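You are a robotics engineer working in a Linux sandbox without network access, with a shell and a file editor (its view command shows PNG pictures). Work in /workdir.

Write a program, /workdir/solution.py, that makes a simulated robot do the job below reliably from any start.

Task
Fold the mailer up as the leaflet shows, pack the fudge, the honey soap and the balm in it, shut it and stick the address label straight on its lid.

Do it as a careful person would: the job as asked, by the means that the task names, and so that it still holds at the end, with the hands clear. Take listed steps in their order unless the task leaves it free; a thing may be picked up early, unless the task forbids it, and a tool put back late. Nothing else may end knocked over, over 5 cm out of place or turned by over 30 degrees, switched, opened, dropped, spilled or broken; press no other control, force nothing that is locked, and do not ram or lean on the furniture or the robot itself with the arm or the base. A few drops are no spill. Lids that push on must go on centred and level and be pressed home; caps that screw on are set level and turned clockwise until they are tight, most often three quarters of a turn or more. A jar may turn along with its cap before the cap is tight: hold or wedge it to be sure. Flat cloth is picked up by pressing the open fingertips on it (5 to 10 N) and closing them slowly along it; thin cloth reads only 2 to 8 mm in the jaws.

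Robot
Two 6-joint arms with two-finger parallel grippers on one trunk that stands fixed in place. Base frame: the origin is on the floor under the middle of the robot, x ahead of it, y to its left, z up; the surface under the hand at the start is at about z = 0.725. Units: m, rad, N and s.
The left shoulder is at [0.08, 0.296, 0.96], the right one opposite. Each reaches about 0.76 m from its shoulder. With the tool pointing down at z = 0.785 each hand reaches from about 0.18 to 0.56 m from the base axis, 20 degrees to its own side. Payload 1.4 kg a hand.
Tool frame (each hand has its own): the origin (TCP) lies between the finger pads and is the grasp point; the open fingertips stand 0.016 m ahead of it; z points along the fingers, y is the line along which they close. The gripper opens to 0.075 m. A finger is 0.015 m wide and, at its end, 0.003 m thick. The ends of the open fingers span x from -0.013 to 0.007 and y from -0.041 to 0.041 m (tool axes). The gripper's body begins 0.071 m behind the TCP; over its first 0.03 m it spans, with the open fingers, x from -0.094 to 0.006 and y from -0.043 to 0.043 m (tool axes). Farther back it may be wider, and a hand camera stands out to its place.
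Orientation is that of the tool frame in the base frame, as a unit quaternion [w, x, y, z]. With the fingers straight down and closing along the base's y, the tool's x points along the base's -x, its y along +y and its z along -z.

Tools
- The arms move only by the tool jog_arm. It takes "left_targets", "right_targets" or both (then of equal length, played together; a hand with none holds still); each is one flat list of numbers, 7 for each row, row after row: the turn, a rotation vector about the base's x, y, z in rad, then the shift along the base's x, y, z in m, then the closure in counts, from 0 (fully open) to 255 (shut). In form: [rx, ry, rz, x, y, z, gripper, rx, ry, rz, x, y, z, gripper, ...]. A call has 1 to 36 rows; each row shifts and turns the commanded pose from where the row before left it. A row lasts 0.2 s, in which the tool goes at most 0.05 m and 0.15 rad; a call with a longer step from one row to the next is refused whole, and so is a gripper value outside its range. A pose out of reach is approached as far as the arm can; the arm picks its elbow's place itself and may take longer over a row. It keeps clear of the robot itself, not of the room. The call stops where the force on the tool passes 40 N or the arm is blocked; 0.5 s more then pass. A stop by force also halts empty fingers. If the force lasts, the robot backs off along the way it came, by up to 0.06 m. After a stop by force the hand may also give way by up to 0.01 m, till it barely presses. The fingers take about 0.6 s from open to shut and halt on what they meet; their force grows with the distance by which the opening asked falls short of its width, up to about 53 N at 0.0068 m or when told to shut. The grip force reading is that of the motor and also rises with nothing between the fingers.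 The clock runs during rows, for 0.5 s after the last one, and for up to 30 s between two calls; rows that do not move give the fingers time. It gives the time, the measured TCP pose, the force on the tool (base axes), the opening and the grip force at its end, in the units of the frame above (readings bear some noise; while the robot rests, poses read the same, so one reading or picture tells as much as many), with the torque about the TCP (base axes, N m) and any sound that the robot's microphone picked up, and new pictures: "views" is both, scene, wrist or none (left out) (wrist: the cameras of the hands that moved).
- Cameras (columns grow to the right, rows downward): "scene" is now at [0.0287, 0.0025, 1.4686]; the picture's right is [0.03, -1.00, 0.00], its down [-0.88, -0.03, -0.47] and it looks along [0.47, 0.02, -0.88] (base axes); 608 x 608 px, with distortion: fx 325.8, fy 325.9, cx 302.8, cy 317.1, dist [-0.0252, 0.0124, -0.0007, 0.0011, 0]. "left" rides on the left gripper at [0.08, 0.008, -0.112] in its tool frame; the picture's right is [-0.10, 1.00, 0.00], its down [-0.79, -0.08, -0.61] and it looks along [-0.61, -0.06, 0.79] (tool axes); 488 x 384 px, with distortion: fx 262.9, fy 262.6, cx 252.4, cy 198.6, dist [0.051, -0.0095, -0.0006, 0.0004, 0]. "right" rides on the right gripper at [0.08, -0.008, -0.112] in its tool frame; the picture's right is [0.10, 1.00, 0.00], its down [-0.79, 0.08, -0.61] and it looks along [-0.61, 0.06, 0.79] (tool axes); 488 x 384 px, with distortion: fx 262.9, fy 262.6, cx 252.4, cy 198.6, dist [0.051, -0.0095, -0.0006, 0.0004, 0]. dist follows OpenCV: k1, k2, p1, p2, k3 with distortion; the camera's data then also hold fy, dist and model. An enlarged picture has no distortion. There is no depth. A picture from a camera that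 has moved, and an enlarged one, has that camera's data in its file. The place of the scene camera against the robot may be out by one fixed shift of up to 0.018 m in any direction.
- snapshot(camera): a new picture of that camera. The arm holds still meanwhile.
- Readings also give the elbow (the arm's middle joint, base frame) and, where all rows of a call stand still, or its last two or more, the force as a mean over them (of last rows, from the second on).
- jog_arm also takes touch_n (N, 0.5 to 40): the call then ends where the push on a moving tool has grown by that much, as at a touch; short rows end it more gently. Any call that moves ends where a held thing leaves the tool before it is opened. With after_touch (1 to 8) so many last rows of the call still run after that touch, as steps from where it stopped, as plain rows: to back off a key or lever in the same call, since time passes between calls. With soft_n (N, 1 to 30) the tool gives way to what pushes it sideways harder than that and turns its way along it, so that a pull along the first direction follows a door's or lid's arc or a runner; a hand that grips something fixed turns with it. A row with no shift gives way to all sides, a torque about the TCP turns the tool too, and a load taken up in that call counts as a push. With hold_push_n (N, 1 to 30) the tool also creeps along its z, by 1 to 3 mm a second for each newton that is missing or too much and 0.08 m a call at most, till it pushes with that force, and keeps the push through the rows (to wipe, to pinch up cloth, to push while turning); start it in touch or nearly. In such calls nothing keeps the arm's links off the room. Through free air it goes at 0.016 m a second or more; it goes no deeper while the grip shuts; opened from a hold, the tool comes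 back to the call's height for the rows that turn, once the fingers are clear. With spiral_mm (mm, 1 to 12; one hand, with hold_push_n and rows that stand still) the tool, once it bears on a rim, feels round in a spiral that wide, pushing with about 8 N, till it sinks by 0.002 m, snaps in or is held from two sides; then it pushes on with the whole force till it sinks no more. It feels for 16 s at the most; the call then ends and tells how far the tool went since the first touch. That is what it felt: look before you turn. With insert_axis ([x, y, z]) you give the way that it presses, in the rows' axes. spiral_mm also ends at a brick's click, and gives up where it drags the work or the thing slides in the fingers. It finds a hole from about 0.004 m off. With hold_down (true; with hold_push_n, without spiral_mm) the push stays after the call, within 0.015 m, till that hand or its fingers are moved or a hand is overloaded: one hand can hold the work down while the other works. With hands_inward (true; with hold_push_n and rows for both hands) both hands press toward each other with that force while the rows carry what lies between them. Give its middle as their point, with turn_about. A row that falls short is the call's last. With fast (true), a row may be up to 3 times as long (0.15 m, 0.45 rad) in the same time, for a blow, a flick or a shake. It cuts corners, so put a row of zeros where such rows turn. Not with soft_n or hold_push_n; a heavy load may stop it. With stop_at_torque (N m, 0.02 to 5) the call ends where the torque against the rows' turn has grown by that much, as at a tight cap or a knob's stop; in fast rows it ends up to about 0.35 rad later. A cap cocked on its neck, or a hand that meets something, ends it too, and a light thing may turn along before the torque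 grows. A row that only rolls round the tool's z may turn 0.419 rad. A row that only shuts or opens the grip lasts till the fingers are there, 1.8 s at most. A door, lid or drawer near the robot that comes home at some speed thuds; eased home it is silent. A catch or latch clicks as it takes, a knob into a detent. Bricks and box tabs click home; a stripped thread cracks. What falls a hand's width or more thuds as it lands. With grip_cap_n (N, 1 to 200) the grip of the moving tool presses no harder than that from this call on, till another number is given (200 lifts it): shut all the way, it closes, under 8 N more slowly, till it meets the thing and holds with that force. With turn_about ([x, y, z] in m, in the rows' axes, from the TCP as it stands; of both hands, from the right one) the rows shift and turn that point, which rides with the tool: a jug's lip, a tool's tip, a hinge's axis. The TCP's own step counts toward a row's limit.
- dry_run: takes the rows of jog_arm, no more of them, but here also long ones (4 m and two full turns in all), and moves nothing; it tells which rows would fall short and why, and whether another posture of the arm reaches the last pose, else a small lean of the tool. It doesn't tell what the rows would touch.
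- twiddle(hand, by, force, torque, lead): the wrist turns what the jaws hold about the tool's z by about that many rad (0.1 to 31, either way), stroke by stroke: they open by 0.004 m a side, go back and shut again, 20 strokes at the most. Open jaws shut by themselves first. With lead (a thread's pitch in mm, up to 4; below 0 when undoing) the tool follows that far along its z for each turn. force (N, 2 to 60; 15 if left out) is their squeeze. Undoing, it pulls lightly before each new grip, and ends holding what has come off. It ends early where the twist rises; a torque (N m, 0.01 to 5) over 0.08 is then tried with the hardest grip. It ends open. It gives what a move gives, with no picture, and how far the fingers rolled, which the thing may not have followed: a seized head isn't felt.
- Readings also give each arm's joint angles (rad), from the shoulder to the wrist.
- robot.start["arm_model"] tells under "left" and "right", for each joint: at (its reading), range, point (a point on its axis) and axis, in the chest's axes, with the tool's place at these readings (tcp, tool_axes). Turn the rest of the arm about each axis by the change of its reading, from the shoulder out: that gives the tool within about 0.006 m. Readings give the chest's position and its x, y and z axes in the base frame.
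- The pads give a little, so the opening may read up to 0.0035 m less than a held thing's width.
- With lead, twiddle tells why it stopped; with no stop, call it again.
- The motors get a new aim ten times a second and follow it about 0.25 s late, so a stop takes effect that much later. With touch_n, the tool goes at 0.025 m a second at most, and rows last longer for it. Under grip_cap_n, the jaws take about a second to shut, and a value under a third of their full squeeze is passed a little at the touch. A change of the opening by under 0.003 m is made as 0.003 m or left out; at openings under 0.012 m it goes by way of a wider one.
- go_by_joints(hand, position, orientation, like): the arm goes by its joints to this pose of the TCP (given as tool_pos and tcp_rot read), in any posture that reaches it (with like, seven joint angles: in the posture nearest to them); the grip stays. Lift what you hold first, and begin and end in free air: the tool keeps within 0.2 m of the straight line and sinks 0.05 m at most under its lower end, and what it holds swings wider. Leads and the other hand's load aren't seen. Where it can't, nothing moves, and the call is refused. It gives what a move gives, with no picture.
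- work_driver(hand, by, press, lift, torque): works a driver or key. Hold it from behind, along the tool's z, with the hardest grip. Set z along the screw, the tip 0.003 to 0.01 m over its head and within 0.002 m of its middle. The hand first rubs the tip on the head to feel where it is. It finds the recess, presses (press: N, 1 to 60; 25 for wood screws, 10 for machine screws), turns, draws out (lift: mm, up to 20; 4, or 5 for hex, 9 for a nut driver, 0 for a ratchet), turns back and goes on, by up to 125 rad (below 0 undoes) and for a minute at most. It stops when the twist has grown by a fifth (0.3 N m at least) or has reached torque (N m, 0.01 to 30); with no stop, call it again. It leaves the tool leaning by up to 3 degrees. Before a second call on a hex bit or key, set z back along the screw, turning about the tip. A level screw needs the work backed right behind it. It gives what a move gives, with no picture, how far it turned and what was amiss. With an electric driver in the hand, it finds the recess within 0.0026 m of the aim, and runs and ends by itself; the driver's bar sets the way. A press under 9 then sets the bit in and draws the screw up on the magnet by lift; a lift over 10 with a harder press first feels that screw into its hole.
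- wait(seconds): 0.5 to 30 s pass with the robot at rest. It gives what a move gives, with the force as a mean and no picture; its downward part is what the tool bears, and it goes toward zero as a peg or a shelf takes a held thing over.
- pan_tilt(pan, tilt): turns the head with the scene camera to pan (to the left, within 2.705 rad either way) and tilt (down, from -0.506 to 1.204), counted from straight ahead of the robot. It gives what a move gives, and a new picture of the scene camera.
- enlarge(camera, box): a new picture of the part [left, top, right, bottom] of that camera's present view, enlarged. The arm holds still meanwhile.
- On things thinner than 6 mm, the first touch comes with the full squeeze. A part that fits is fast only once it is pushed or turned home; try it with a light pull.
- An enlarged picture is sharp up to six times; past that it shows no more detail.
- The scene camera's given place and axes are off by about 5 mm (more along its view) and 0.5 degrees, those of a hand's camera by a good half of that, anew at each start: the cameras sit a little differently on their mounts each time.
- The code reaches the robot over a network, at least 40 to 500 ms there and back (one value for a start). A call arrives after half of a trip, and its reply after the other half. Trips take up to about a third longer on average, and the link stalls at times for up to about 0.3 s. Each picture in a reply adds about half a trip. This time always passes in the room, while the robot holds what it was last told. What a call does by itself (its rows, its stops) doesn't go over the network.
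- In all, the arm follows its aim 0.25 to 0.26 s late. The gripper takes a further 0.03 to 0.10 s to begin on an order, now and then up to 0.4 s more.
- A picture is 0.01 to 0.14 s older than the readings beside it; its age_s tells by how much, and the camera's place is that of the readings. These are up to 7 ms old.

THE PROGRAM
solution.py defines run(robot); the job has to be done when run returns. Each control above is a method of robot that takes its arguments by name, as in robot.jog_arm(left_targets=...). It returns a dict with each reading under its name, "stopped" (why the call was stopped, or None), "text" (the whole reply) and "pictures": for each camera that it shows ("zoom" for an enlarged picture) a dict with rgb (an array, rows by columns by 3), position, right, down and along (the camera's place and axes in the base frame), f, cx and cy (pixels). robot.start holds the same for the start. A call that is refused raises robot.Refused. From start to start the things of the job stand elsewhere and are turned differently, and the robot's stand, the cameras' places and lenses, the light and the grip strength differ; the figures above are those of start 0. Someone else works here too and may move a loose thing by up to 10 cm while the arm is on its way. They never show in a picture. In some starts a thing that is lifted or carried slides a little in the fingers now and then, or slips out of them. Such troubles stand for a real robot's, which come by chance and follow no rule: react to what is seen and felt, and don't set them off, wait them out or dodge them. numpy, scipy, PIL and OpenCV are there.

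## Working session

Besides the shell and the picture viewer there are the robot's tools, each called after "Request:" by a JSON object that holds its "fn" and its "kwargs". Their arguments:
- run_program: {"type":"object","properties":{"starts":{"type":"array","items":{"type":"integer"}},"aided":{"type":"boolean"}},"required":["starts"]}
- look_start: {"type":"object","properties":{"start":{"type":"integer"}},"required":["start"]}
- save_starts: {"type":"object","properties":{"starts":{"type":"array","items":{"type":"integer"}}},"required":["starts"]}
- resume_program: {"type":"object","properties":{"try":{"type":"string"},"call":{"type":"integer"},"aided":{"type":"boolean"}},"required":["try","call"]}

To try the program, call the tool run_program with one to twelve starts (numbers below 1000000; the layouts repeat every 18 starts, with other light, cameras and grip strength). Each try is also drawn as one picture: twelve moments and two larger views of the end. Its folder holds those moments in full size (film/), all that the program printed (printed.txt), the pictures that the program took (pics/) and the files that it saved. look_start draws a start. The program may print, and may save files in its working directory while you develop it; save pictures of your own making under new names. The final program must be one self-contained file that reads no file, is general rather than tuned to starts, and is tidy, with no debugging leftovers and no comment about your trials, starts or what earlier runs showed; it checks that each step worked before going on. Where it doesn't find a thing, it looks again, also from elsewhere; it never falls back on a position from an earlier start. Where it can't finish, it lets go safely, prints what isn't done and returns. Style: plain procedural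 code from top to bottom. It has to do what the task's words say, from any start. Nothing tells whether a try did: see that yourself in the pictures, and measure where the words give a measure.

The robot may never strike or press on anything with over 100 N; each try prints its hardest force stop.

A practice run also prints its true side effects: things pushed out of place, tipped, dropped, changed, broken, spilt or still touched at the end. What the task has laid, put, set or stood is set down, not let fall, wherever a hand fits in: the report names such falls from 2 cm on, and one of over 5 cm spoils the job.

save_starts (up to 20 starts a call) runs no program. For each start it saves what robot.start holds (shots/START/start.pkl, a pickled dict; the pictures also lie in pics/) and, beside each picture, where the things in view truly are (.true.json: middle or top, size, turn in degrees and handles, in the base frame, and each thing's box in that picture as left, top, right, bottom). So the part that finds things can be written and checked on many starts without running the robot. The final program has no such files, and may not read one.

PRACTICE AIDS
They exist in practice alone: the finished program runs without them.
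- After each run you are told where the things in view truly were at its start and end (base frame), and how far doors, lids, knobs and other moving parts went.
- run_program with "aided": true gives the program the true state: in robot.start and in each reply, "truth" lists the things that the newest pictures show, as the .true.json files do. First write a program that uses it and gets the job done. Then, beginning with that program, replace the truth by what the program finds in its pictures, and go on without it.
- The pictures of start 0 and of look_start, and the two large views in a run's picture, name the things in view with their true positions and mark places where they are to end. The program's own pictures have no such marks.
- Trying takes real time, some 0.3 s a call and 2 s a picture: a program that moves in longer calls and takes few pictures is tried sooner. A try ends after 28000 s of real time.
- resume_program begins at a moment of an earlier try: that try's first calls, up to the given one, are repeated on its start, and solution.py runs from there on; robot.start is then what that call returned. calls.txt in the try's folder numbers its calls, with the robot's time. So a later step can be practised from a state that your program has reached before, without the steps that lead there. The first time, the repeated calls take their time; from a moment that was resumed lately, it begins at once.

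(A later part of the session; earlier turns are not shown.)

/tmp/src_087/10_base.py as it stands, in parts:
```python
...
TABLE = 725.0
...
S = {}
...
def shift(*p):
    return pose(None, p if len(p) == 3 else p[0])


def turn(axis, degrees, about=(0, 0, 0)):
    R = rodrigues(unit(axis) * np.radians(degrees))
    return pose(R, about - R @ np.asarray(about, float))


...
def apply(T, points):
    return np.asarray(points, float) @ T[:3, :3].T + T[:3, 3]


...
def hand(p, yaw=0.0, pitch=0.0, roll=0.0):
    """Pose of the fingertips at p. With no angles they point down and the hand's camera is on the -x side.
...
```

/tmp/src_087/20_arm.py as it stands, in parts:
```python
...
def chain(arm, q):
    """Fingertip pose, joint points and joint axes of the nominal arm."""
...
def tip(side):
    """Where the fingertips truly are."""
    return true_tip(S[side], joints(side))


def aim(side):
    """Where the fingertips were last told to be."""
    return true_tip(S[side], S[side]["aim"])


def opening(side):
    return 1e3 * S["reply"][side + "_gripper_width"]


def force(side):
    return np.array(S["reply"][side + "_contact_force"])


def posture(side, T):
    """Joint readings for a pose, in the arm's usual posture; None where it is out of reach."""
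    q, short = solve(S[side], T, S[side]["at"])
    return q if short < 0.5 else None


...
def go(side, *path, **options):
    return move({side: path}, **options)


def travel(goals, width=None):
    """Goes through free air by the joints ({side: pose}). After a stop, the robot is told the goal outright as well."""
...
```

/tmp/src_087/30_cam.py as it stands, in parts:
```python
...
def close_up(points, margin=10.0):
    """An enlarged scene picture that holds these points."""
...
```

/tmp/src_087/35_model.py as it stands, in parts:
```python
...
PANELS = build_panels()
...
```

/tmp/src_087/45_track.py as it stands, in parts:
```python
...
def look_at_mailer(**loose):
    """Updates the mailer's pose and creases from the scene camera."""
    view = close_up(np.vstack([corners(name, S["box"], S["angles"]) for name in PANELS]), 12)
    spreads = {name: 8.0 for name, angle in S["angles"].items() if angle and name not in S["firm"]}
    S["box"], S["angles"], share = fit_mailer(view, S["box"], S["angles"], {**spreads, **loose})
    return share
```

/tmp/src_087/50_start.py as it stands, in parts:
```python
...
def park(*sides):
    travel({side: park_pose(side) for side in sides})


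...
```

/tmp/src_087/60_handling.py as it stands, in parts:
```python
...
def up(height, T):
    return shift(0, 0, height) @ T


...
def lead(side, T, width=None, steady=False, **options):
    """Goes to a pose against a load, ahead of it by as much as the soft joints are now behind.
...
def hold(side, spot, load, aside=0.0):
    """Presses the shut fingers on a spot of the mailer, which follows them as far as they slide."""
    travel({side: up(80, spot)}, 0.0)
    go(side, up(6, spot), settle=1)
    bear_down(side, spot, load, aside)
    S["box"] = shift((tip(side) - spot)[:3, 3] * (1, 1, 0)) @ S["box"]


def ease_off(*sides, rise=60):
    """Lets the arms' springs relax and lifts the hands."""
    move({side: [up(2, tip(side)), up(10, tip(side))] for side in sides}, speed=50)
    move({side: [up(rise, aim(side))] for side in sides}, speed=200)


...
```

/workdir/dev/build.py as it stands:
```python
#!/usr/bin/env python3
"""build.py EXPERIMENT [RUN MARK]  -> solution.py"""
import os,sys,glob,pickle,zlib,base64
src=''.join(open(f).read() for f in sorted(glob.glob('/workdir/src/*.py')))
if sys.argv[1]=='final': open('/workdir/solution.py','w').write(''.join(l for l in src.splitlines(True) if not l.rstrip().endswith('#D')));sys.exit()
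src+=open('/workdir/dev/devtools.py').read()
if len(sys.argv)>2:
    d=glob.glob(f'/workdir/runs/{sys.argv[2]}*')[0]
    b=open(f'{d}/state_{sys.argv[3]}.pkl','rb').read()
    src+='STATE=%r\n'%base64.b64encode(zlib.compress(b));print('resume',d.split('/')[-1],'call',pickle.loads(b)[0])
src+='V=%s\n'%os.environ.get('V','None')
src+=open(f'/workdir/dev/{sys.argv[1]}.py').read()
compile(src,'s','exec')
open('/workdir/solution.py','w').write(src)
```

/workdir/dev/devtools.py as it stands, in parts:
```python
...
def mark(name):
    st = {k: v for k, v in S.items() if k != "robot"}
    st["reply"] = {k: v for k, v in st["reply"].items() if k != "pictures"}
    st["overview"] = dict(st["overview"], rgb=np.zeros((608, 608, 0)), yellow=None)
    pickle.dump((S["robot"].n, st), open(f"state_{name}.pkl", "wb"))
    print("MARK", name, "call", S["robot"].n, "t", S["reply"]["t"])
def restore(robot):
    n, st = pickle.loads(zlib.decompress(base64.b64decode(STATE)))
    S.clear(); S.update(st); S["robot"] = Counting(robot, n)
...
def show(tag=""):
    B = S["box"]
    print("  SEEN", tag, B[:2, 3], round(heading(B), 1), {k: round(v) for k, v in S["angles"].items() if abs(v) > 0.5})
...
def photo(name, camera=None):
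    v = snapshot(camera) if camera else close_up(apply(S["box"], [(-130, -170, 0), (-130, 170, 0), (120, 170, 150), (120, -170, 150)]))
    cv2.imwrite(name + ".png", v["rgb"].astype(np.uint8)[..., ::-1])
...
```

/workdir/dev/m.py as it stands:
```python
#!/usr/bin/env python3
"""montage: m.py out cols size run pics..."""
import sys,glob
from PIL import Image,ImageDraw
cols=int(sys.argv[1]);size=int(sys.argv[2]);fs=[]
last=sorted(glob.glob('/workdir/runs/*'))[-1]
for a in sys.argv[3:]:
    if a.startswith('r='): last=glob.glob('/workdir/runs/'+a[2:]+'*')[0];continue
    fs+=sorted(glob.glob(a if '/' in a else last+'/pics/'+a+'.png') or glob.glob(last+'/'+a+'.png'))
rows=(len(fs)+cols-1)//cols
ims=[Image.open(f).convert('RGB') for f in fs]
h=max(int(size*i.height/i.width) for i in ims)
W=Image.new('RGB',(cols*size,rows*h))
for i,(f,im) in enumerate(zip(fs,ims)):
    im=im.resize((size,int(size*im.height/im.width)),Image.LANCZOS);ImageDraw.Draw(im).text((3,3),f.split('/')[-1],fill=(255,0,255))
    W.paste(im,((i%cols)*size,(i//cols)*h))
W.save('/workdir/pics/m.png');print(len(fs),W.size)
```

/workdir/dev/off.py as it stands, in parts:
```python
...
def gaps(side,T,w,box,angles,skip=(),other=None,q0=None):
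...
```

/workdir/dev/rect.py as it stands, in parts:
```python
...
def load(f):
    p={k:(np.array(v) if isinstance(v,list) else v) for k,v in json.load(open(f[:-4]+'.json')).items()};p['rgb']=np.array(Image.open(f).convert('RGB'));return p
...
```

Request:
{"fn": "resume_program", "kwargs": {"try": "087_start0", "call": 581, "aided": true}}

```text
start 0: the program crashed; ended at 814 s after 5 calls; force stops 0; side effects: none; picture: runs/088_start0/film.png
truly, at the start (base frame, m): mailer middle [0.406, -0.031, 0.726], turned -90.0 degrees; fudge middle [0.55, 0.192, 0.734], turned 158.0 degrees; mailer inside top [0.41, -0.031, 0.728], turned -90.0 degrees; honey soap middle [0.38, 0.367, 0.734], turned -55.0 degrees; balm middle [0.502, 0.295, 0.734], turned 175.0 degrees; address label middle [0.464, -0.336, 0.8], turned -123.0 degrees; mailer left inner wall middle [0.405, 0.164, 0.726], turned to 0.0 degrees (shut 90.0, open 0.0); mailer left wall top middle [0.405, 0.129, 0.726], turned to 0.0 degrees (shut 90.0, open 0.0); mailer left outer wall middle [0.406, 0.094, 0.726], turned to -0.0 degrees (shut 90.0, open 0.0); label feeder middle [0.498, -0.358, 0.762], turned -123.0 degrees; mailer left front ear middle [0.319, 0.084, 0.726], turned to -0.0 degrees (shut 90.0, open 0.0); mailer left back ear middle [0.492, 0.085, 0.726], turned to 0.0 degrees (shut 90.0, open 0.0); mailer left lid wing middle [0.58, 0.075, 0.726], turned to 0.0 degrees (shut 90.0, open 0.0); mailer front wall middle [0.318, -0.031, 0.726], turned to 0.0 degrees (shut 90.0, open 0.0); mailer right inner wall middle [0.406, -0.225, 0.726], turned to 0.0 degrees (shut 90.0, open 0.0); mailer back wall middle [0.494, -0.03, 0.726], turned to -0.0 degrees (shut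 90.0, open 0.0)
truly, at the end (base frame, m): mailer middle [0.377, -0.023, 0.726], turned -98.0 degrees; fudge middle [0.449, 0.441, 0.734], turned -120.0 degrees; honey soap middle [0.38, 0.367, 0.734], turned -55.0 degrees; balm middle [0.502, 0.295, 0.734], turned 175.0 degrees; address label middle [0.464, -0.336, 0.8], turned -123.0 degrees; label feeder middle [0.498, -0.358, 0.762], turned -123.0 degrees; mailer right wall top middle [0.364, -0.112, 0.789], turned to 91.5 degrees (shut 90.0, open 0.0); mailer right outer wall middle [0.364, -0.115, 0.758], turned to 89.6 degrees (shut 90.0, open 0.0); mailer right lid wing middle [0.366, -0.103, 0.766], turned to 91.7 degrees (shut 90.0, open 0.0); mailer right inner wall middle [0.365, -0.108, 0.758], turned to 87.8 degrees (shut 90.0, open 0.0); mailer lid middle [0.377, -0.023, 0.789], turned to 89.3 degrees (shut 90.0, open 0.0); mailer back wall middle [0.432, -0.031, 0.758], turned to 91.1 degrees (shut 90.0, open 0.0); mailer tuck flap middle [0.324, -0.015, 0.761], turned to 90.4 degrees (shut 90.0, open 0.0); mailer front wall middle [0.321, -0.015, 0.758], turned to 89.2 degrees (shut 90.0, open 0.0); mailer left lid wing middle [0.389, 0.057, 0.766], turned to 93.4 degrees (shut 90.0, open 0.0); mailer left wall top middle [0.39, 0.067, 0.79], turned to 84.7 degrees (shut 90.0, open 0.0)
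truly, parts that move: mailer left inner wall turns from 90 (shut) to 0 (open) degrees: 0 at the start, 0 to 94.6 on the way, 94.6 at the end; mailer left wall top turns from 90 (shut) to 0 (open) degrees: 0 at the start, 0 to 86.2 on the way, 84.7 at the end; mailer left outer wall turns from 90 (shut) to 0 (open) degrees: -0 at the start, -0 to 90.4 on the way, 89.6 at the end; mailer left front ear turns from 90 (shut) to 0 (open) degrees: -0 at the start, -0 to 90 on the way, 89.5 at the end; mailer left back ear turns from 90 (shut) to 0 (open) degrees: 0 at the start, 0 to 0 on the way, 0 at the end; mailer left lid wing turns from 90 (shut) to 0 (open) degrees: 0 at the start, 0 to 160 on the way, 93.4 at the end; mailer front wall turns from 90 (shut) to 0 (open) degrees: 0 at the start, 0 to 90.3 on the way, 89.2 at the end; mailer right inner wall turns from 90 (shut) to 0 (open) degrees: 0 at the start, 0 to 88.3 on the way, 87.8 at the end
[{'name': 'address label', 'centre': [0.464, -0.336, 0.8], 'size': [0.06, 0.085, 0.0], 'yaw': -123.0, 'tilt': 0, 'foot_top_z': [0.799, 0.801]}, {'name': 'label feeder', 'centre': [0.498, -0.358, 0.762], 'size': [0.12, 0.118, 0.075], 'yaw': -123.0, 'tilt': 0, 'foot_top_z': [0.725, 0.8]}]
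Traceback (most recent call last):
  File "solution.py", line 1259, in run
    travel({"right": up(60, T)}, OPEN); go("right", T, settle=1); photo(f"w{k}", "right"); go("right", up(60, T))
    ~~~~~~^^^^^^^^^^^^^^^^^^^^^^^^^^^^
  File "solution.py", line 302, in travel
    raise Failed(f"the {side} hand cannot reach {np.round(goals[side][:3, 3])}")
<run_path>.Failed: the right hand cannot reach [ 495. -249.  890.]
```

```bash
cd /workdir && python dev/m.py 3 600 feeder w0 w1 w2 leaf
```

```text
2 (1800, 600)
```

View /workdir/pics/m.png

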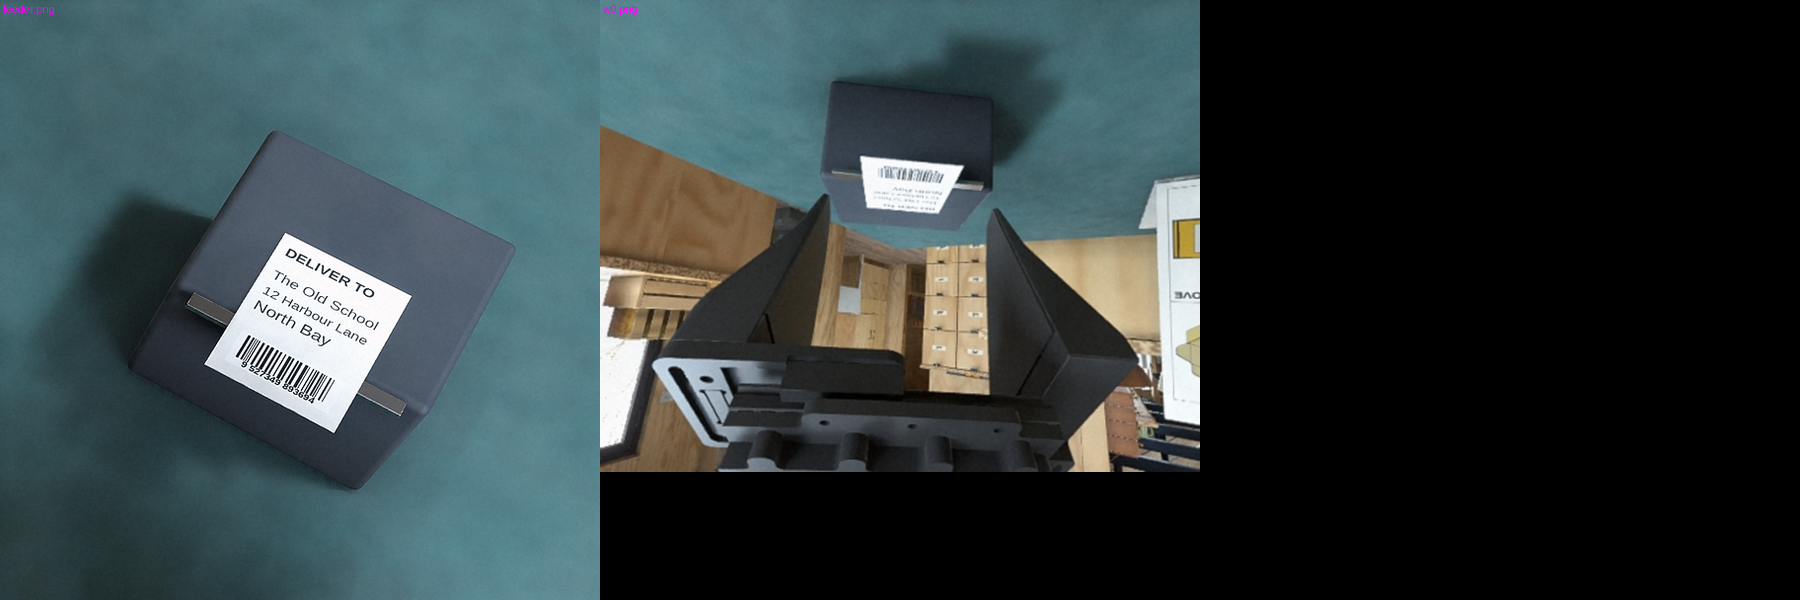

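```bash
cd /workdir && cat > dev/o24.py <<'EOF'
exec(open('/workdir/dev/off.py').read())
def things(n):
    d=json.load(open(glob.glob(f'/workdir/shots/{n}/pics/*scene*.true.json')[0]))
    d=d if isinstance(d,list) else d['things']
    return {t['name']:t for t in d}
def pinch(L,al,be,flip):
    return L@shift(-32,0,0)@turn(Y,al)@turn(Z,be)@turn(X,90*flip)@hand((0,0,0),0,90)
shut={n:90.0 for n in PANELS}
if __name__=="__main__":
  Ls=[]
  for n in range(18):
    t=things(n); l=t.get('address label'); m=t['mailer']
    if l is None: print(n,'no label'); continue
    L=shift(1e3*np.array(l['centre']))@turn(Z,l['yaw']+90); Ls.append(L)
    print(n,'mailer',np.round(1e3*np.array(m['centre'][:2])),m['yaw']+90,'label',L[:2,3],l['yaw']+90, *[f"{k[-5:]} {np.round(1e3*np.array(t[k]['centre'][:2])).astype(int)} {t[k]['yaw']:.0f}" for k in ('fudge','honey soap','balm') if k in t])
  for flip in (1,-1):
    for al in (15,30,45):
      row=[]
      for be in (-60,-30,0,30,45,60,75,90):
        ok=sum(min(gaps("right",pinch(L,al,be,flip),20,None,None)[0].values())>3 for L in Ls)
        pl=''.join('+' if min(gaps("right",pinch(shift(x,y-18,TABLE+68),al,be,flip),0,None,None)[0].values())>3 else '-' for x,y in((380,-20),(430,-20),(480,-20),(430,60),(430,-100)))
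        row.append(f"{be}:{ok:2d}{pl}")
      print(flip,al,*row)
EOF
python dev/o24.py
```

```text
0 mailer [406. -31.] 0.0 label [ 464. -336.] -33.0 fudge [550 192] 158  soap [380 367] -55 balm [502 295] 175
1 mailer [337.  -8.] -25.0 label [ 413. -265.] -17.0 fudge [491 413] 173  soap [326 395] 41 balm [422 311] -79
2 mailer [371. -30.] 20.0 label [ 325. -293.] -32.0 fudge [318 319] 156  soap [419 416] 41 balm [516 304] -77
3 mailer [ 273. -121.] -7.0 label [ 340. -417.] -28.0 fudge [429 136] -81  soap [207 241] 128 balm [360 410] 176
4 mailer [419.  44.] -5.0 label [ 572. -241.] 29.0 fudge [510 509] 154  soap [605 284] 11 balm [405 397] 101
5 mailer [306. -28.] -30.0 label [ 359. -339.] -20.0 fudge [445 267] 16  soap [288 272] 141 balm [500 152] 79
6 mailer [248.  53.] -12.0 label [ 489. -233.] -26.0 fudge [497 289] -84  soap [257 349] 101 balm [320 455] 98
7 mailer [317. -15.] 2.0 label [ 557. -433.] 36.0 fudge [572 225] -130  soap [409 222] 0 balm [288 313] -154
8 mailer [393.  75.] -26.0 label [ 494. -265.] -31.0 fudge [512 471] -160  soap [350 381] -101 balm [550 348] 62
9 mailer [238. 126.] -17.0 label [ 390. -190.] -34.0 fudge [485 291] -143  soap [392 468] -57 balm [295 441] 144
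10 mailer [356.  37.] 3.0 label [ 521. -294.] -21.0 fudge [516 345] 92  soap [426 271] 115 balm [246 252] 143
11 mailer [336. -63.] 9.0 label [ 537. -329.] 15.0 fudge [367 269] 179  soap [537 207] -98 balm [405 376] -27
12 mailer [326.  -1.] 9.0 label [ 389. -358.] 37.0 fudge [499 432] 77  soap [437 315] 29 balm [325 306] -103
13 mailer [360. -66.] 25.0 label [ 426. -395.] 14.0 fudge [376 374] -60  soap [568 225] 23 balm [228 334] 83
14 mailer [ 449. -126.] 14.0 label [ 586. -429.] 15.0 fudge [533 338] -161  soap [599 113] -142 balm [445 208] 59
15 mailer [299.  44.] -16.0 label [ 301. -318.] 33.0 fudge [525 278] -86  soap [402 307] -36 balm [206 425] 22
16 mailer [351.  -7.] -25.0 label [ 371. -367.] 16.0 fudge [506 278] 34  soap [253 307] 83 balm [331 482] 98
17 mailer [371.  65.] -16.0 label [ 368. -361.] 2.0 fudge [630 260] 62  soap [499 432] 93 balm [287 353] 31
1 15 -60: 0----- -30: 2----- 0: 6--+-- 30: 5----- 45: 3----- 60: 1----- 75: 2--+-- 90: 0-----
1 30 -60: 4----- -30: 5----- 0: 9----+ 30: 9-+++- 45: 7--+++ 60: 5--+++ 75: 0----- 90: 0-----
1 45 -60: 5----- -30: 6----- 0:11----- 30:14+++-+ 45:11+++++ 60: 7+++++ 75: 0----- 90: 0-----
-1 15 -60: 4----- -30: 5+++-+ 0: 7-+++- 30: 1----- 45: 0----- 60: 0----- 75: 0----- 90: 0-----
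-1 30 -60: 7----- -30:12+++-+ 0: 9+++++ 30: 5+++++ 45: 1--++- 60: 1--+-- 75: 2----- 90: 0-----
-1 45 -60: 8----- -30:14+++-+ 0:10+++++ 30: 6+++++ 45: 6+++++ 60: 5+++++ 75: 4-++++ 90: 0-----
```

```bash
cd /workdir && cat > dev/o25.py <<'EOF'
__name__="x"
exec(open('/workdir/dev/o24.py').read())
def ok(T,w): return min(gaps("right",T,w,None,None)[0].values())>4
from multiprocessing import Pool
BE=list(range(-75,76,15))
def one(n):
    l=things(n)['address label']; L=shift(1e3*np.array(l['centre']))@turn(Z,l['yaw']+90)
    out=[]
    for flip in (1,-1):
        row=[]
        for be in BE:
            a=next((al for al in (10,20,30,40,50,60,70) if ok(pinch(L,al,be,flip),20) and ok(pinch(L,al,be,flip)@shift(0,0,-25),20) and ok(up(50,pinch(L,al,be,flip)),0)),None)
            row.append(f"{a:2d}" if a else " .")
        out.append(" ".join(row))
    return f"{n:2d} "+" | ".join(out)
print("  ",BE)
for n in range(18): print(one(n))
for x,y in ((380,-20),(430,-20),(480,-20),(430,-100)):
  out=[]
  for flip in (1,-1):
    out.append(" ".join((lambda a:f"{a[0]//10}{a[-1]//10}" if a else " .")([al for al in (10,20,30,40,50,60,70) if ok(pinch(shift(x,y-18,TABLE+68),al,be,flip),0)]) for be in BE))
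  print("  "," | ".join(out),x,y)
EOF
python dev/o25.py
```

```text
   [-75, -60, -45, -30, -15, 0, 15, 30, 45, 60, 75]
 0  .  .  .  .  .  . 40 40 40 30  . |  .  . 30 10 10 20 30 40 40 40 40
 1  .  .  .  .  . 50 50 50 40 30  . |  .  . 20 10 10 20 40 50 50 40  .
 2  .  .  .  .  .  . 70  . 70  .  . |  .  . 30 30 40 40 50 70  .  .  .
 3  .  .  .  . 60 60 50 50 60  .  . |  . 20 20 30 40 50 60 60  .  .  .
 4 20 20 30 30 20 10 10 10 20  .  . | 10 10 20 20 20 20 20  .  .  .  .
 5  .  .  .  . 70 60 60 50 50 40  . |  . 30 20 30 30 50 60 60 60  .  .
 6  .  .  .  .  .  . 30 40 40 40  . |  .  .  . 10 10 10 20 30 40 40 50
 7 50 40 30 20 10 10 10  .  .  .  . |  .  . 30 20  .  .  .  .  .  .  .
 8  .  .  .  .  .  . 30 40 40 40  . |  .  .  . 10 10 10 20 30 40 40 50
 9  .  .  .  .  .  .  .  .  .  .  . |  .  .  . 40 20 20 30 30 60  .  .
10  .  .  .  . 20 30 30 30 30 20 10 |  .  . 20 10 10 20 30 30 30 30 30
11 20 30 30 30 30 20 10 10 10  .  . | 10 10 20 30 30 30 20 10  .  .  .
12  .  . 70 40 20 20 10 30  .  .  . |  .  .  .  .  .  .  .  .  .  .  .
13 40 40 50 40 30 20 10 10 30  .  . |  . 40 40 40 50  .  .  .  .  .  .
14 20 30 30 20 20 10 10 10  .  .  . | 10 20 20 20 20 20 10  .  .  .  .
15  .  .  .  . 60 40 40 40 30  .  . |  .  .  .  .  .  .  .  .  .  .  .
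16  . 60 60 60 50 30 30 30 20  .  . |  . 40 50 60 60  .  .  .  .  .  .
17  .  . 50 60 60 50 30 30 30 30  . |  . 20 30 40 60 60 70  .  .  .  .
    .  .  .  .  .  .  . 44 46 56  . |  .  .  . 17 37 37 37 37 47 57 67 380 -20
    .  .  .  .  .  . 33 36 47 47  . |  .  .  . 17 17 27 27 37 47 47 57 430 -20
    .  .  .  . 11 22 35 37 37 37  . |  .  .  . 16 17 17 27 37 37 37 47 480 -20
    .  .  .  .  . 33 37 47 47 37  . |  .  . 27 17 17 27 37 47 47 47 47 430 -100
```

```bash
cd /workdir && cat > dev/y6.py <<'EOF'
def lab(tag):
    v = close_up(apply(tip("right"), [(80, 80, 60), (-80, -80, 60), (80, -80, -20), (-80, 80, -20)]))
    cv2.imwrite(tag + ".png", v["rgb"].astype(np.uint8)[..., ::-1])
    t = S["robot"].fresh.get("address label")
    print(S["robot"].n, tag, tip("right")[:3, 3], force("right"), round(opening("right"), 1), t and {k: t[k] for k in t if k != "name"})
def pinch(L, al, be=-30, flip=-1):
    return L @ shift(-32, 0, 0) @ turn(Y, al) @ turn(Z, be) @ turn(X, 90 * flip) @ hand((0, 0, 0), 0, 90)
def run(robot):
    restore(robot)
    S["angles"].update(lid=90.0, tuck=90.0); S["firm"] = set(PANELS)
    S["box"] = shift(398, -24, TABLE) @ turn(Z, -6); print(look_at_mailer()); show()
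    L = shift(464 + 21, -337.5, 800) @ turn(Z, -33)
    G = pinch(L, 20)
    travel({"right": up(60, G @ shift(0, 0, -35))}, 20.0)
    go("right", G @ shift(0, 0, -35), G, speed=60, settle=1); lab("a")
    go("right", 0.0, settle=3, grip_cap_n=200); lab("b")
    go("right", up(12, G), speed=30, settle=1); lab("c"); photo("c2", "right")
    go("right", up(30, G), speed=30, settle=1); lab("d"); photo("d2", "right")
    go("right", up(70, G), speed=50, settle=1); lab("e"); photo("e2", "right")
    P = pinch(S["box"] @ shift(0, -18, 66), 20)
    travel({"right": up(70, P)}); lab("f"); photo("f2", "right")
    mark("over")
EOF
python dev/build.py y6 087 shut
```

```text
resume 087_start0 call 581
```

Request:
{"fn": "resume_program", "kwargs": {"try": "087_start0", "call": 581, "aided": true}}

```text
start 0: the program crashed; ended at 823 s after 15 calls; force stops 0; side effects: hp label is still touched; picture: runs/089_start0/film.png
truly, at the start (base frame, m): mailer middle [0.406, -0.031, 0.726], turned -90.0 degrees; fudge middle [0.55, 0.192, 0.734], turned 158.0 degrees; mailer inside top [0.41, -0.031, 0.728], turned -90.0 degrees; honey soap middle [0.38, 0.367, 0.734], turned -55.0 degrees; balm middle [0.502, 0.295, 0.734], turned 175.0 degrees; address label middle [0.464, -0.336, 0.8], turned -123.0 degrees; mailer left inner wall middle [0.405, 0.164, 0.726], turned to 0.0 degrees (shut 90.0, open 0.0); mailer left wall top middle [0.405, 0.129, 0.726], turned to 0.0 degrees (shut 90.0, open 0.0); mailer left outer wall middle [0.406, 0.094, 0.726], turned to -0.0 degrees (shut 90.0, open 0.0); label feeder middle [0.498, -0.358, 0.762], turned -123.0 degrees; mailer left front ear middle [0.319, 0.084, 0.726], turned to -0.0 degrees (shut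 90.0, open 0.0); mailer left back ear middle [0.492, 0.085, 0.726], turned to 0.0 degrees (shut 90.0, open 0.0); mailer left lid wing middle [0.58, 0.075, 0.726], turned to 0.0 degrees (shut 90.0, open 0.0); mailer front wall middle [0.318, -0.031, 0.726], turned to 0.0 degrees (shut 90.0, open 0.0); mailer right inner wall middle [0.406, -0.225, 0.726], turned to 0.0 degrees (shut 90.0, open 0.0); mailer back wall middle [0.494, -0.03, 0.726], turned to -0.0 degrees (shut 90.0, open 0.0)
truly, at the end (base frame, m): fudge middle [0.449, 0.441, 0.734], turned -120.0 degrees; honey soap middle [0.38, 0.367, 0.734], turned -55.0 degrees; balm middle [0.502, 0.295, 0.734], turned 175.0 degrees; address label middle [0.463, -0.335, 0.854], turned -123.0 degrees; label feeder middle [0.498, -0.358, 0.762], turned -123.0 degrees; mailer right wall top middle [0.364, -0.112, 0.789], turned to 91.5 degrees (shut 90.0, open 0.0); mailer right outer wall middle [0.364, -0.115, 0.758], turned to 89.6 degrees (shut 90.0, open 0.0); mailer right inner wall middle [0.365, -0.108, 0.758], turned to 87.8 degrees (shut 90.0, open 0.0); mailer back wall middle [0.432, -0.031, 0.758], turned to 91.1 degrees (shut 90.0, open 0.0); mailer lid middle [0.377, -0.023, 0.789], turned to 89.3 degrees (shut 90.0, open 0.0); mailer tuck flap middle [0.324, -0.015, 0.761], turned to 90.4 degrees (shut 90.0, open 0.0); mailer front wall middle [0.321, -0.015, 0.758], turned to 89.2 degrees (shut 90.0, open 0.0); mailer left wall top middle [0.39, 0.067, 0.79], turned to 84.7 degrees (shut 90.0, open 0.0); mailer left inner wall middle [0.389, 0.063, 0.759], turned to 94.6 degrees (shut 90.0, open 0.0); mailer left outer wall middle [0.39, 0.07, 0.758], turned to 89.6 degrees (shut 90.0, open 0.0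)
truly, parts that move: mailer left inner wall turns from 90 (shut) to 0 (open) degrees: 0 at the start, 0 to 94.6 on the way, 94.6 at the end; mailer left wall top turns from 90 (shut) to 0 (open) degrees: 0 at the start, 0 to 84.7 on the way, 84.7 at the end; mailer left outer wall turns from 90 (shut) to 0 (open) degrees: -0 at the start, -0 to 89.6 on the way, 89.6 at the end; mailer left front ear turns from 90 (shut) to 0 (open) degrees: -0 at the start, -0 to -0 on the way, -0 at the end; mailer left back ear turns from 90 (shut) to 0 (open) degrees: 0 at the start, 0 to 0 on the way, 0 at the end; mailer left lid wing turns from 90 (shut) to 0 (open) degrees: 0 at the start, 0 to 93.4 on the way, 93.4 at the end; mailer front wall turns from 90 (shut) to 0 (open) degrees: 0 at the start, 0 to 89.2 on the way, 89.2 at the end; mailer right inner wall turns from 90 (shut) to 0 (open) degrees: 0 at the start, 0 to 87.8 on the way, 87.8 at the end
0.6758241758241759
  SEEN  [396.9 -24.2] -8.3 {'left wing': 97, 'back': 90, 'lid': 90, 'front': 90, 'right front ear': 90, 'right back ear': 90, 'left front ear': 90, 'left back ear': 90, 'left outer': 90, 'left top': 90, 'left inner': 90, 'right outer': 90, 'right top': 90, 'right inner': 90, 'tuck': 90, 'right wing': 95}
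585 a [ 457.4 -320.4  797.1] [ 1.3  1.7 -2.4] 20.1 {'centre': [0.464, -0.336, 0.8], 'size': [0.06, 0.085, 0.0], 'yaw': -123.0, 'tilt': 0, 'foot_top_z': [0.799, 0.801]}
587 b [ 458.2 -322.3  807.9] [-2.7  0.7  2.9] 0.4 {'centre': [0.465, -0.336, 0.805], 'size': [0.06, 0.085, 0.0], 'yaw': -123.0, 'tilt': 1, 'foot_top_z': [0.8, 0.81]}
589 c [ 458.3 -321.7  813.1] [ 2.4  3.1 -3. ] 0.4 {'centre': [0.465, -0.337, 0.808], 'size': [0.06, 0.085, 0.0], 'yaw': -123.0, 'tilt': 9, 'foot_top_z': [0.8, 0.815]}
592 d [ 458.  -320.7  831.2] [-0.3  0.8 -1.5] 0.4 {'centre': [0.463, -0.336, 0.816], 'size': [0.06, 0.085, 0.0], 'yaw': -123.0, 'tilt': 23, 'foot_top_z': [0.8, 0.833]}
595 e [ 458.5 -320.5  871. ] [-0.1  0.5 -0.9] 0.4 {'centre': [0.463, -0.335, 0.854], 'size': [0.06, 0.085, 0.0], 'yaw': -123.0, 'tilt': 26, 'foot_top_z': [0.836, 0.872]}
Traceback (most recent call last):
  File "solution.py", line 1272, in run
    travel({"right": up(70, P)}); lab("f"); photo("f2", "right")
    ~~~~~~^^^^^^^^^^^^^^^^^^^^^^
  File "solution.py", line 302, in travel
    raise Failed(f"the {side} hand cannot reach {np.round(goals[side][:3, 3])}")
<run_path>.Failed: the right hand cannot reach [363. -37. 861.]
```

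```bash
cd /workdir && python dev/m.py 4 400 a b c d e f e2 f2
```

```text
6 (1600, 800)
```

View /workdir/pics/m.png

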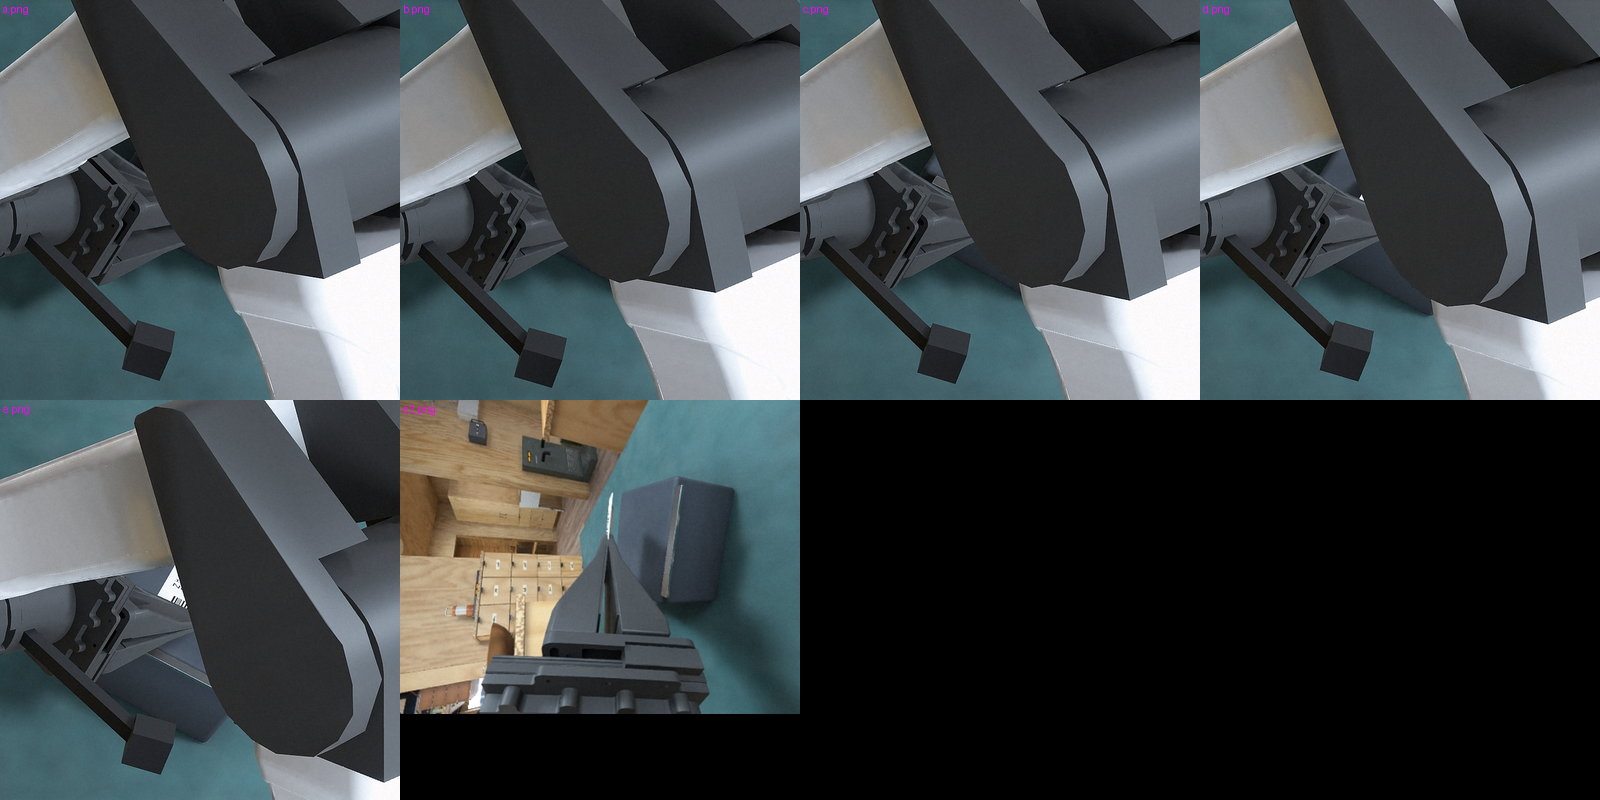

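```bash
cd /workdir && python - <<'EOF'
p='src/20_arm.py'; s=open(p).read()
s=s.replace('''def posture(side, T):''','''HAND = np.array([(86, 0, -135, 20), (-2, 45, -84, 10), (-2, -45, -84, 10), (-92, 45, -84, 10), (-92, -45, -84, 10), (-47, 45, -84, 10),
                 (-47, -45, -84, 10), (-44, 0, -125, 31), (-44, 0, -180, 31), (-82, 0, -110, 15)], float)


def bulk(side, q):
    """Middles and radii of balls that fill the hand above its fingers and the wrist; the first is the camera."""
    T, points, axes = chain(S[side], q)
    wrist = apply(T, (-44, 0, -183)) - 45 * axes[4]
    return np.vstack([apply(T, HAND[:, :3]), wrist, (wrist + points[3]) / 2, points[3]]), np.r_[HAND[:, 3], 40, 38, 40]


def leeway(side, T):
    """How comfortably a pose is reached: the least of the degrees left in the joints and the millimetres to trunk and table."""
    q = posture(side, T)
    if q is None:
        return -100.0
    low, high = S[side]["range"].T
    p, r = bulk(side, q)
    trunk = np.hypot(np.maximum(p[:, 0] - 151, 0), np.maximum(np.abs(p[:, 2] - 827) - 20, 0)) - r - np.r_[26, [12] * 9, 0, 0, 0]
    return min(np.degrees(np.minimum(q - low, high - q)).min(), trunk.min(), (p[:, 2] - r).min() - TABLE - 5)


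def posture(side, T):''')
open(p,'w').write(s)
open('src/90_label.py','w').write('''

# ---------------------------------------------------------------- the label

def pinching(label, way, tilt, bent):
    """The fingers round the label's free end, tilted by one angle while that end is bent up by another."""
    swing, flip = way
    end = apply(turn(Y, bent, (-16, 0, 0)), (-42.5, 0, 0))
    return label @ shift(end) @ turn(Y, tilt) @ shift(12, 0, 0) @ turn(Z, swing) @ turn(X, 90 * flip) @ hand((0, 0, 0), 0, 90)


def lowest_tilt(label, way, rise):
    for tilt in range(15, 61, 5):
        G = pinching(label, way, tilt, 0)
        if min(leeway("right", T) for T in (G, up(rise, G), G @ shift(0, 0, -28))) > 4:
            return tilt
    return 200


def take_label(label, way, tilt):
    width = 2 * (12 * np.tan(np.radians(tilt)) + 6)
    G = pinching(label, way, tilt, 0)
    before = shift(-28 * label[:3, 0]) @ G
    travel({"right": up(50, before)}, width)
    go("right", before, G, speed=60, settle=1)
    lead("right", G, settle=1); lab("a")  #D
    go("right", *[(pinching(label, way, tilt, tilt * s), width * (1 - s)) for s in (0.25, 0.5, 0.75, 1)], settle=3, grip_cap_n=200); lab("b")
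    go("right", up(55, pinching(label, way, tilt, tilt)), speed=40, settle=1); lab("c")


def lay_label(spot, way, tilt):
    def holding(slope, height):
        return spot @ shift(42.5, 0, height) @ turn(Y, slope) @ shift(-58.5, 0, 0) @ turn(Y, -slope) @ shift(16, 0, 0) @ pinching(np.eye(4), way, tilt, tilt)

    droop = tilt + 7
    travel({"right": holding(droop, 20)}); lab("d")
    lead("right", holding(droop, 6), settle=1); lab("e")
    go("right", *[holding(s, 0) for s in np.linspace(droop, droop / 2, 3)], speed=25, settle=1); lab("f")
    go("right", *[holding(s, 0) for s in np.linspace(droop / 2, 1, 3)], speed=25, settle=1); lab("g")
    presser = spot @ hand((15, 5, 0), -60, 25)
    hold("left", presser, 8); lab("h")
    go("right", 8.0, settle=2); lab("i")
    go("right", shift(-25 * spot[:3, 0]) @ aim("right"), speed=20, settle=1); lab("j")
    go("right", up(60, shift(-10 * spot[:3, 0]) @ aim("right"))); park("right"); lab("k")
    ease_off("left"); park("left"); lab("l")
''')
s=open('dev/y6.py').read()
s=s[:s.index('def pinch(')]+'''def run(robot):
    restore(robot)
    S["angles"].update(lid=90.0, tuck=90.0); S["firm"] = set(PANELS)
    S["box"] = shift(398, -24, TABLE) @ turn(Z, -6); print(look_at_mailer()); show()
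    L = shift(464 + 21, -337.5, 800) @ turn(Z, -33)
    spot = S["box"] @ shift(0, -18, 65.7)
    ways = [((b, f), lowest_tilt(L, (b, f), 55), lowest_tilt(spot, (b, f), 55)) for f in (1, -1) for b in range(-45, 61, 15)]
    print(ways)
    way, a, b = min(ways, key=lambda w: w[1] + w[2])
    take_label(L, way, a); mark("taken")
    lay_label(spot, way, b); mark("laid")
'''
s=s.replace('''    t = S["robot"].fresh.get("address label")''','''    photo(tag + "2", "right")
    t = S["robot"].fresh.get("address label")''').replace('''t and {k: t[k] for k in t if k != "name"}''','''t and [t[k] for k in ("centre", "yaw", "tilt", "foot_top_z")]''')
open('dev/y6.py','w').write(s)
EOF
python dev/build.py y6 087 shut
```

```text
resume 087_start0 call 581
```

Request:
{"fn": "resume_program", "kwargs": {"try": "087_start0", "call": 581, "aided": true}}

```text
start 0: the program ran to its end; ended at 861 s after 46 calls; force stops 0; side effects: none; picture: runs/090_start0/film.png
truly, at the start (base frame, m): mailer middle [0.406, -0.031, 0.726], turned -90.0 degrees; fudge middle [0.55, 0.192, 0.734], turned 158.0 degrees; mailer inside top [0.41, -0.031, 0.728], turned -90.0 degrees; honey soap middle [0.38, 0.367, 0.734], turned -55.0 degrees; balm middle [0.502, 0.295, 0.734], turned 175.0 degrees; address label middle [0.464, -0.336, 0.8], turned -123.0 degrees; mailer left inner wall middle [0.405, 0.164, 0.726], turned to 0.0 degrees (shut 90.0, open 0.0); mailer left wall top middle [0.405, 0.129, 0.726], turned to 0.0 degrees (shut 90.0, open 0.0); mailer left outer wall middle [0.406, 0.094, 0.726], turned to -0.0 degrees (shut 90.0, open 0.0); label feeder middle [0.498, -0.358, 0.762], turned -123.0 degrees; mailer left front ear middle [0.319, 0.084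, 0.726], turned to -0.0 degrees (shut 90.0, open 0.0); mailer left back ear middle [0.492, 0.085, 0.726], turned to 0.0 degrees (shut 90.0, open 0.0); mailer left lid wing middle [0.58, 0.075, 0.726], turned to 0.0 degrees (shut 90.0, open 0.0); mailer front wall middle [0.318, -0.031, 0.726], turned to 0.0 degrees (shut 90.0, open 0.0); mailer right inner wall middle [0.406, -0.225, 0.726], turned to 0.0 degrees (shut 90.0, open 0.0); mailer back wall middle [0.494, -0.03, 0.726], turned to -0.0 degrees (shut 90.0, open 0.0)
truly, at the end (base frame, m): fudge middle [0.449, 0.441, 0.734], turned -120.0 degrees; honey soap middle [0.38, 0.367, 0.734], turned -55.0 degrees; balm middle [0.502, 0.295, 0.734], turned 175.0 degrees; address label middle [0.374, -0.043, 0.79], turned -100.0 degrees; label feeder middle [0.498, -0.358, 0.762], turned -123.0 degrees; mailer right wall top middle [0.362, -0.112, 0.789], turned to 91.5 degrees (shut 90.0, open 0.0); mailer right outer wall middle [0.362, -0.115, 0.758], turned to 89.6 degrees (shut 90.0, open 0.0); mailer right inner wall middle [0.363, -0.108, 0.758], turned to 87.9 degrees (shut 90.0, open 0.0)
truly, parts that move: mailer left inner wall turns from 90 (shut) to 0 (open) degrees: 0 at the start, 0 to 94.7 on the way, 94.7 at the end; mailer left wall top turns from 90 (shut) to 0 (open) degrees: 0 at the start, 0 to 84.7 on the way, 84.6 at the end; mailer left outer wall turns from 90 (shut) to 0 (open) degrees: -0 at the start, -0 to 89.6 on the way, 89.6 at the end; mailer left front ear turns from 90 (shut) to 0 (open) degrees: -0 at the start, -0 to -0 on the way, -0 at the end; mailer left back ear turns from 90 (shut) to 0 (open) degrees: 0 at the start, 0 to 0 on the way, 0 at the end; mailer left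 lid wing turns from 90 (shut) to 0 (open) degrees: 0 at the start, 0 to 93.4 on the way, 93.4 at the end; mailer front wall turns from 90 (shut) to 0 (open) degrees: 0 at the start, 0 to 89.3 on the way, 89.3 at the end; mailer right inner wall turns from 90 (shut) to 0 (open) degrees: 0 at the start, 0 to 87.9 on the way, 87.9 at the end
0.6758241758241759
  SEEN  [396.9 -24.2] -8.3 {'left wing': 97, 'back': 90, 'lid': 90, 'front': 90, 'right front ear': 90, 'right back ear': 90, 'left front ear': 90, 'left back ear': 90, 'left outer': 90, 'left top': 90, 'left inner': 90, 'right outer': 90, 'right top': 90, 'right inner': 90, 'tuck': 90, 'right wing': 95}
[((-45, 1), 200, 200), ((-30, 1), 200, 200), ((-15, 1), 200, 200), ((0, 1), 200, 200), ((15, 1), 35, 200), ((30, 1), 35, 200), ((45, 1), 35, 200), ((60, 1), 200, 200), ((-45, -1), 25, 200), ((-30, -1), 15, 35), ((-15, -1), 15, 35), ((0, -1), 15, 35), ((15, -1), 25, 35), ((30, -1), 35, 35), ((45, -1), 40, 40), ((60, -1), 40, 55)]
587 a [ 459.7 -320.6  797.3] [-1.5 -0.2 -0.6] 18.2 [[0.464, -0.336, 0.8], -123.0, 0, [0.799, 0.801]]
590 b [ 460.1 -321.8  806.3] [ 0.5  2.9 -1.3] 0.4 [[0.465, -0.336, 0.804], -123.0, 0, [0.8, 0.807]]
593 c [ 459.4 -321.1  858.9] [ 1.7  1.4 -1.4] 0.4 [[0.462, -0.336, 0.845], -124.0, 21, [0.831, 0.86]]
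MARK taken call 593 t 824.3
596 d [381.5 -39.7 856.5] [-1.2 -3.8  0.4] 0.4 [[0.385, -0.042, 0.836], -99.0, 40, [0.809, 0.862]]
599 e [381.6 -40.6 846.1] [-2.3 -3.8  1. ] 0.4 [[0.384, -0.042, 0.825], -99.0, 41, [0.797, 0.852]]
602 f [371.4 -39.9 822.1] [0.6 0.  1.1] 0.4 [[0.381, -0.044, 0.809], -99.0, 24, [0.791, 0.828]]
605 g [367.4 -39.3 803.6] [0.  2.9 3.1] 0.4 [[0.378, -0.044, 0.8], -99.0, 1, [0.791, 0.81]]
611 h [366.8 -39.  802.3] [-1.3 -3.   4. ] 0.4 [[0.377, -0.043, 0.8], -100.0, 0, [0.791, 0.808]]
614 i [368.8 -38.5 805.6] [-0.3 -1.1  1.8] 8.6 [[0.379, -0.044, 0.799], -100.0, 2, [0.788, 0.81]]
617 j [343.5 -34.6 801. ] [ 0.9  2.5 -1.5] 8.6 [[0.374, -0.043, 0.789], -100.0, 2, [0.788, 0.791]]
   [SHORT] 619 right row 1 (row 1: the arm would meet the other arm; short by 0.02 m and 0.07 rad)
622 k [ 299.8 -480.9  979.8] [ 1.8 -1.3 -0.7] 8.6 [[0.374, -0.043, 0.789], -100.0, 2, [0.788, 0.791]]
627 l [ 299.7 -481.1  979.8] [0.1 1.4 0.4] 8.6 [[0.374, -0.043, 0.79], -100.0, 2, [0.789, 0.791]]
MARK laid call 627 t 860.6
```

```bash
cd /workdir && python dev/m.py 4 400 a2 b2 f2 g2 i2 j2 k l
```

```text
8 (1600, 800)
```

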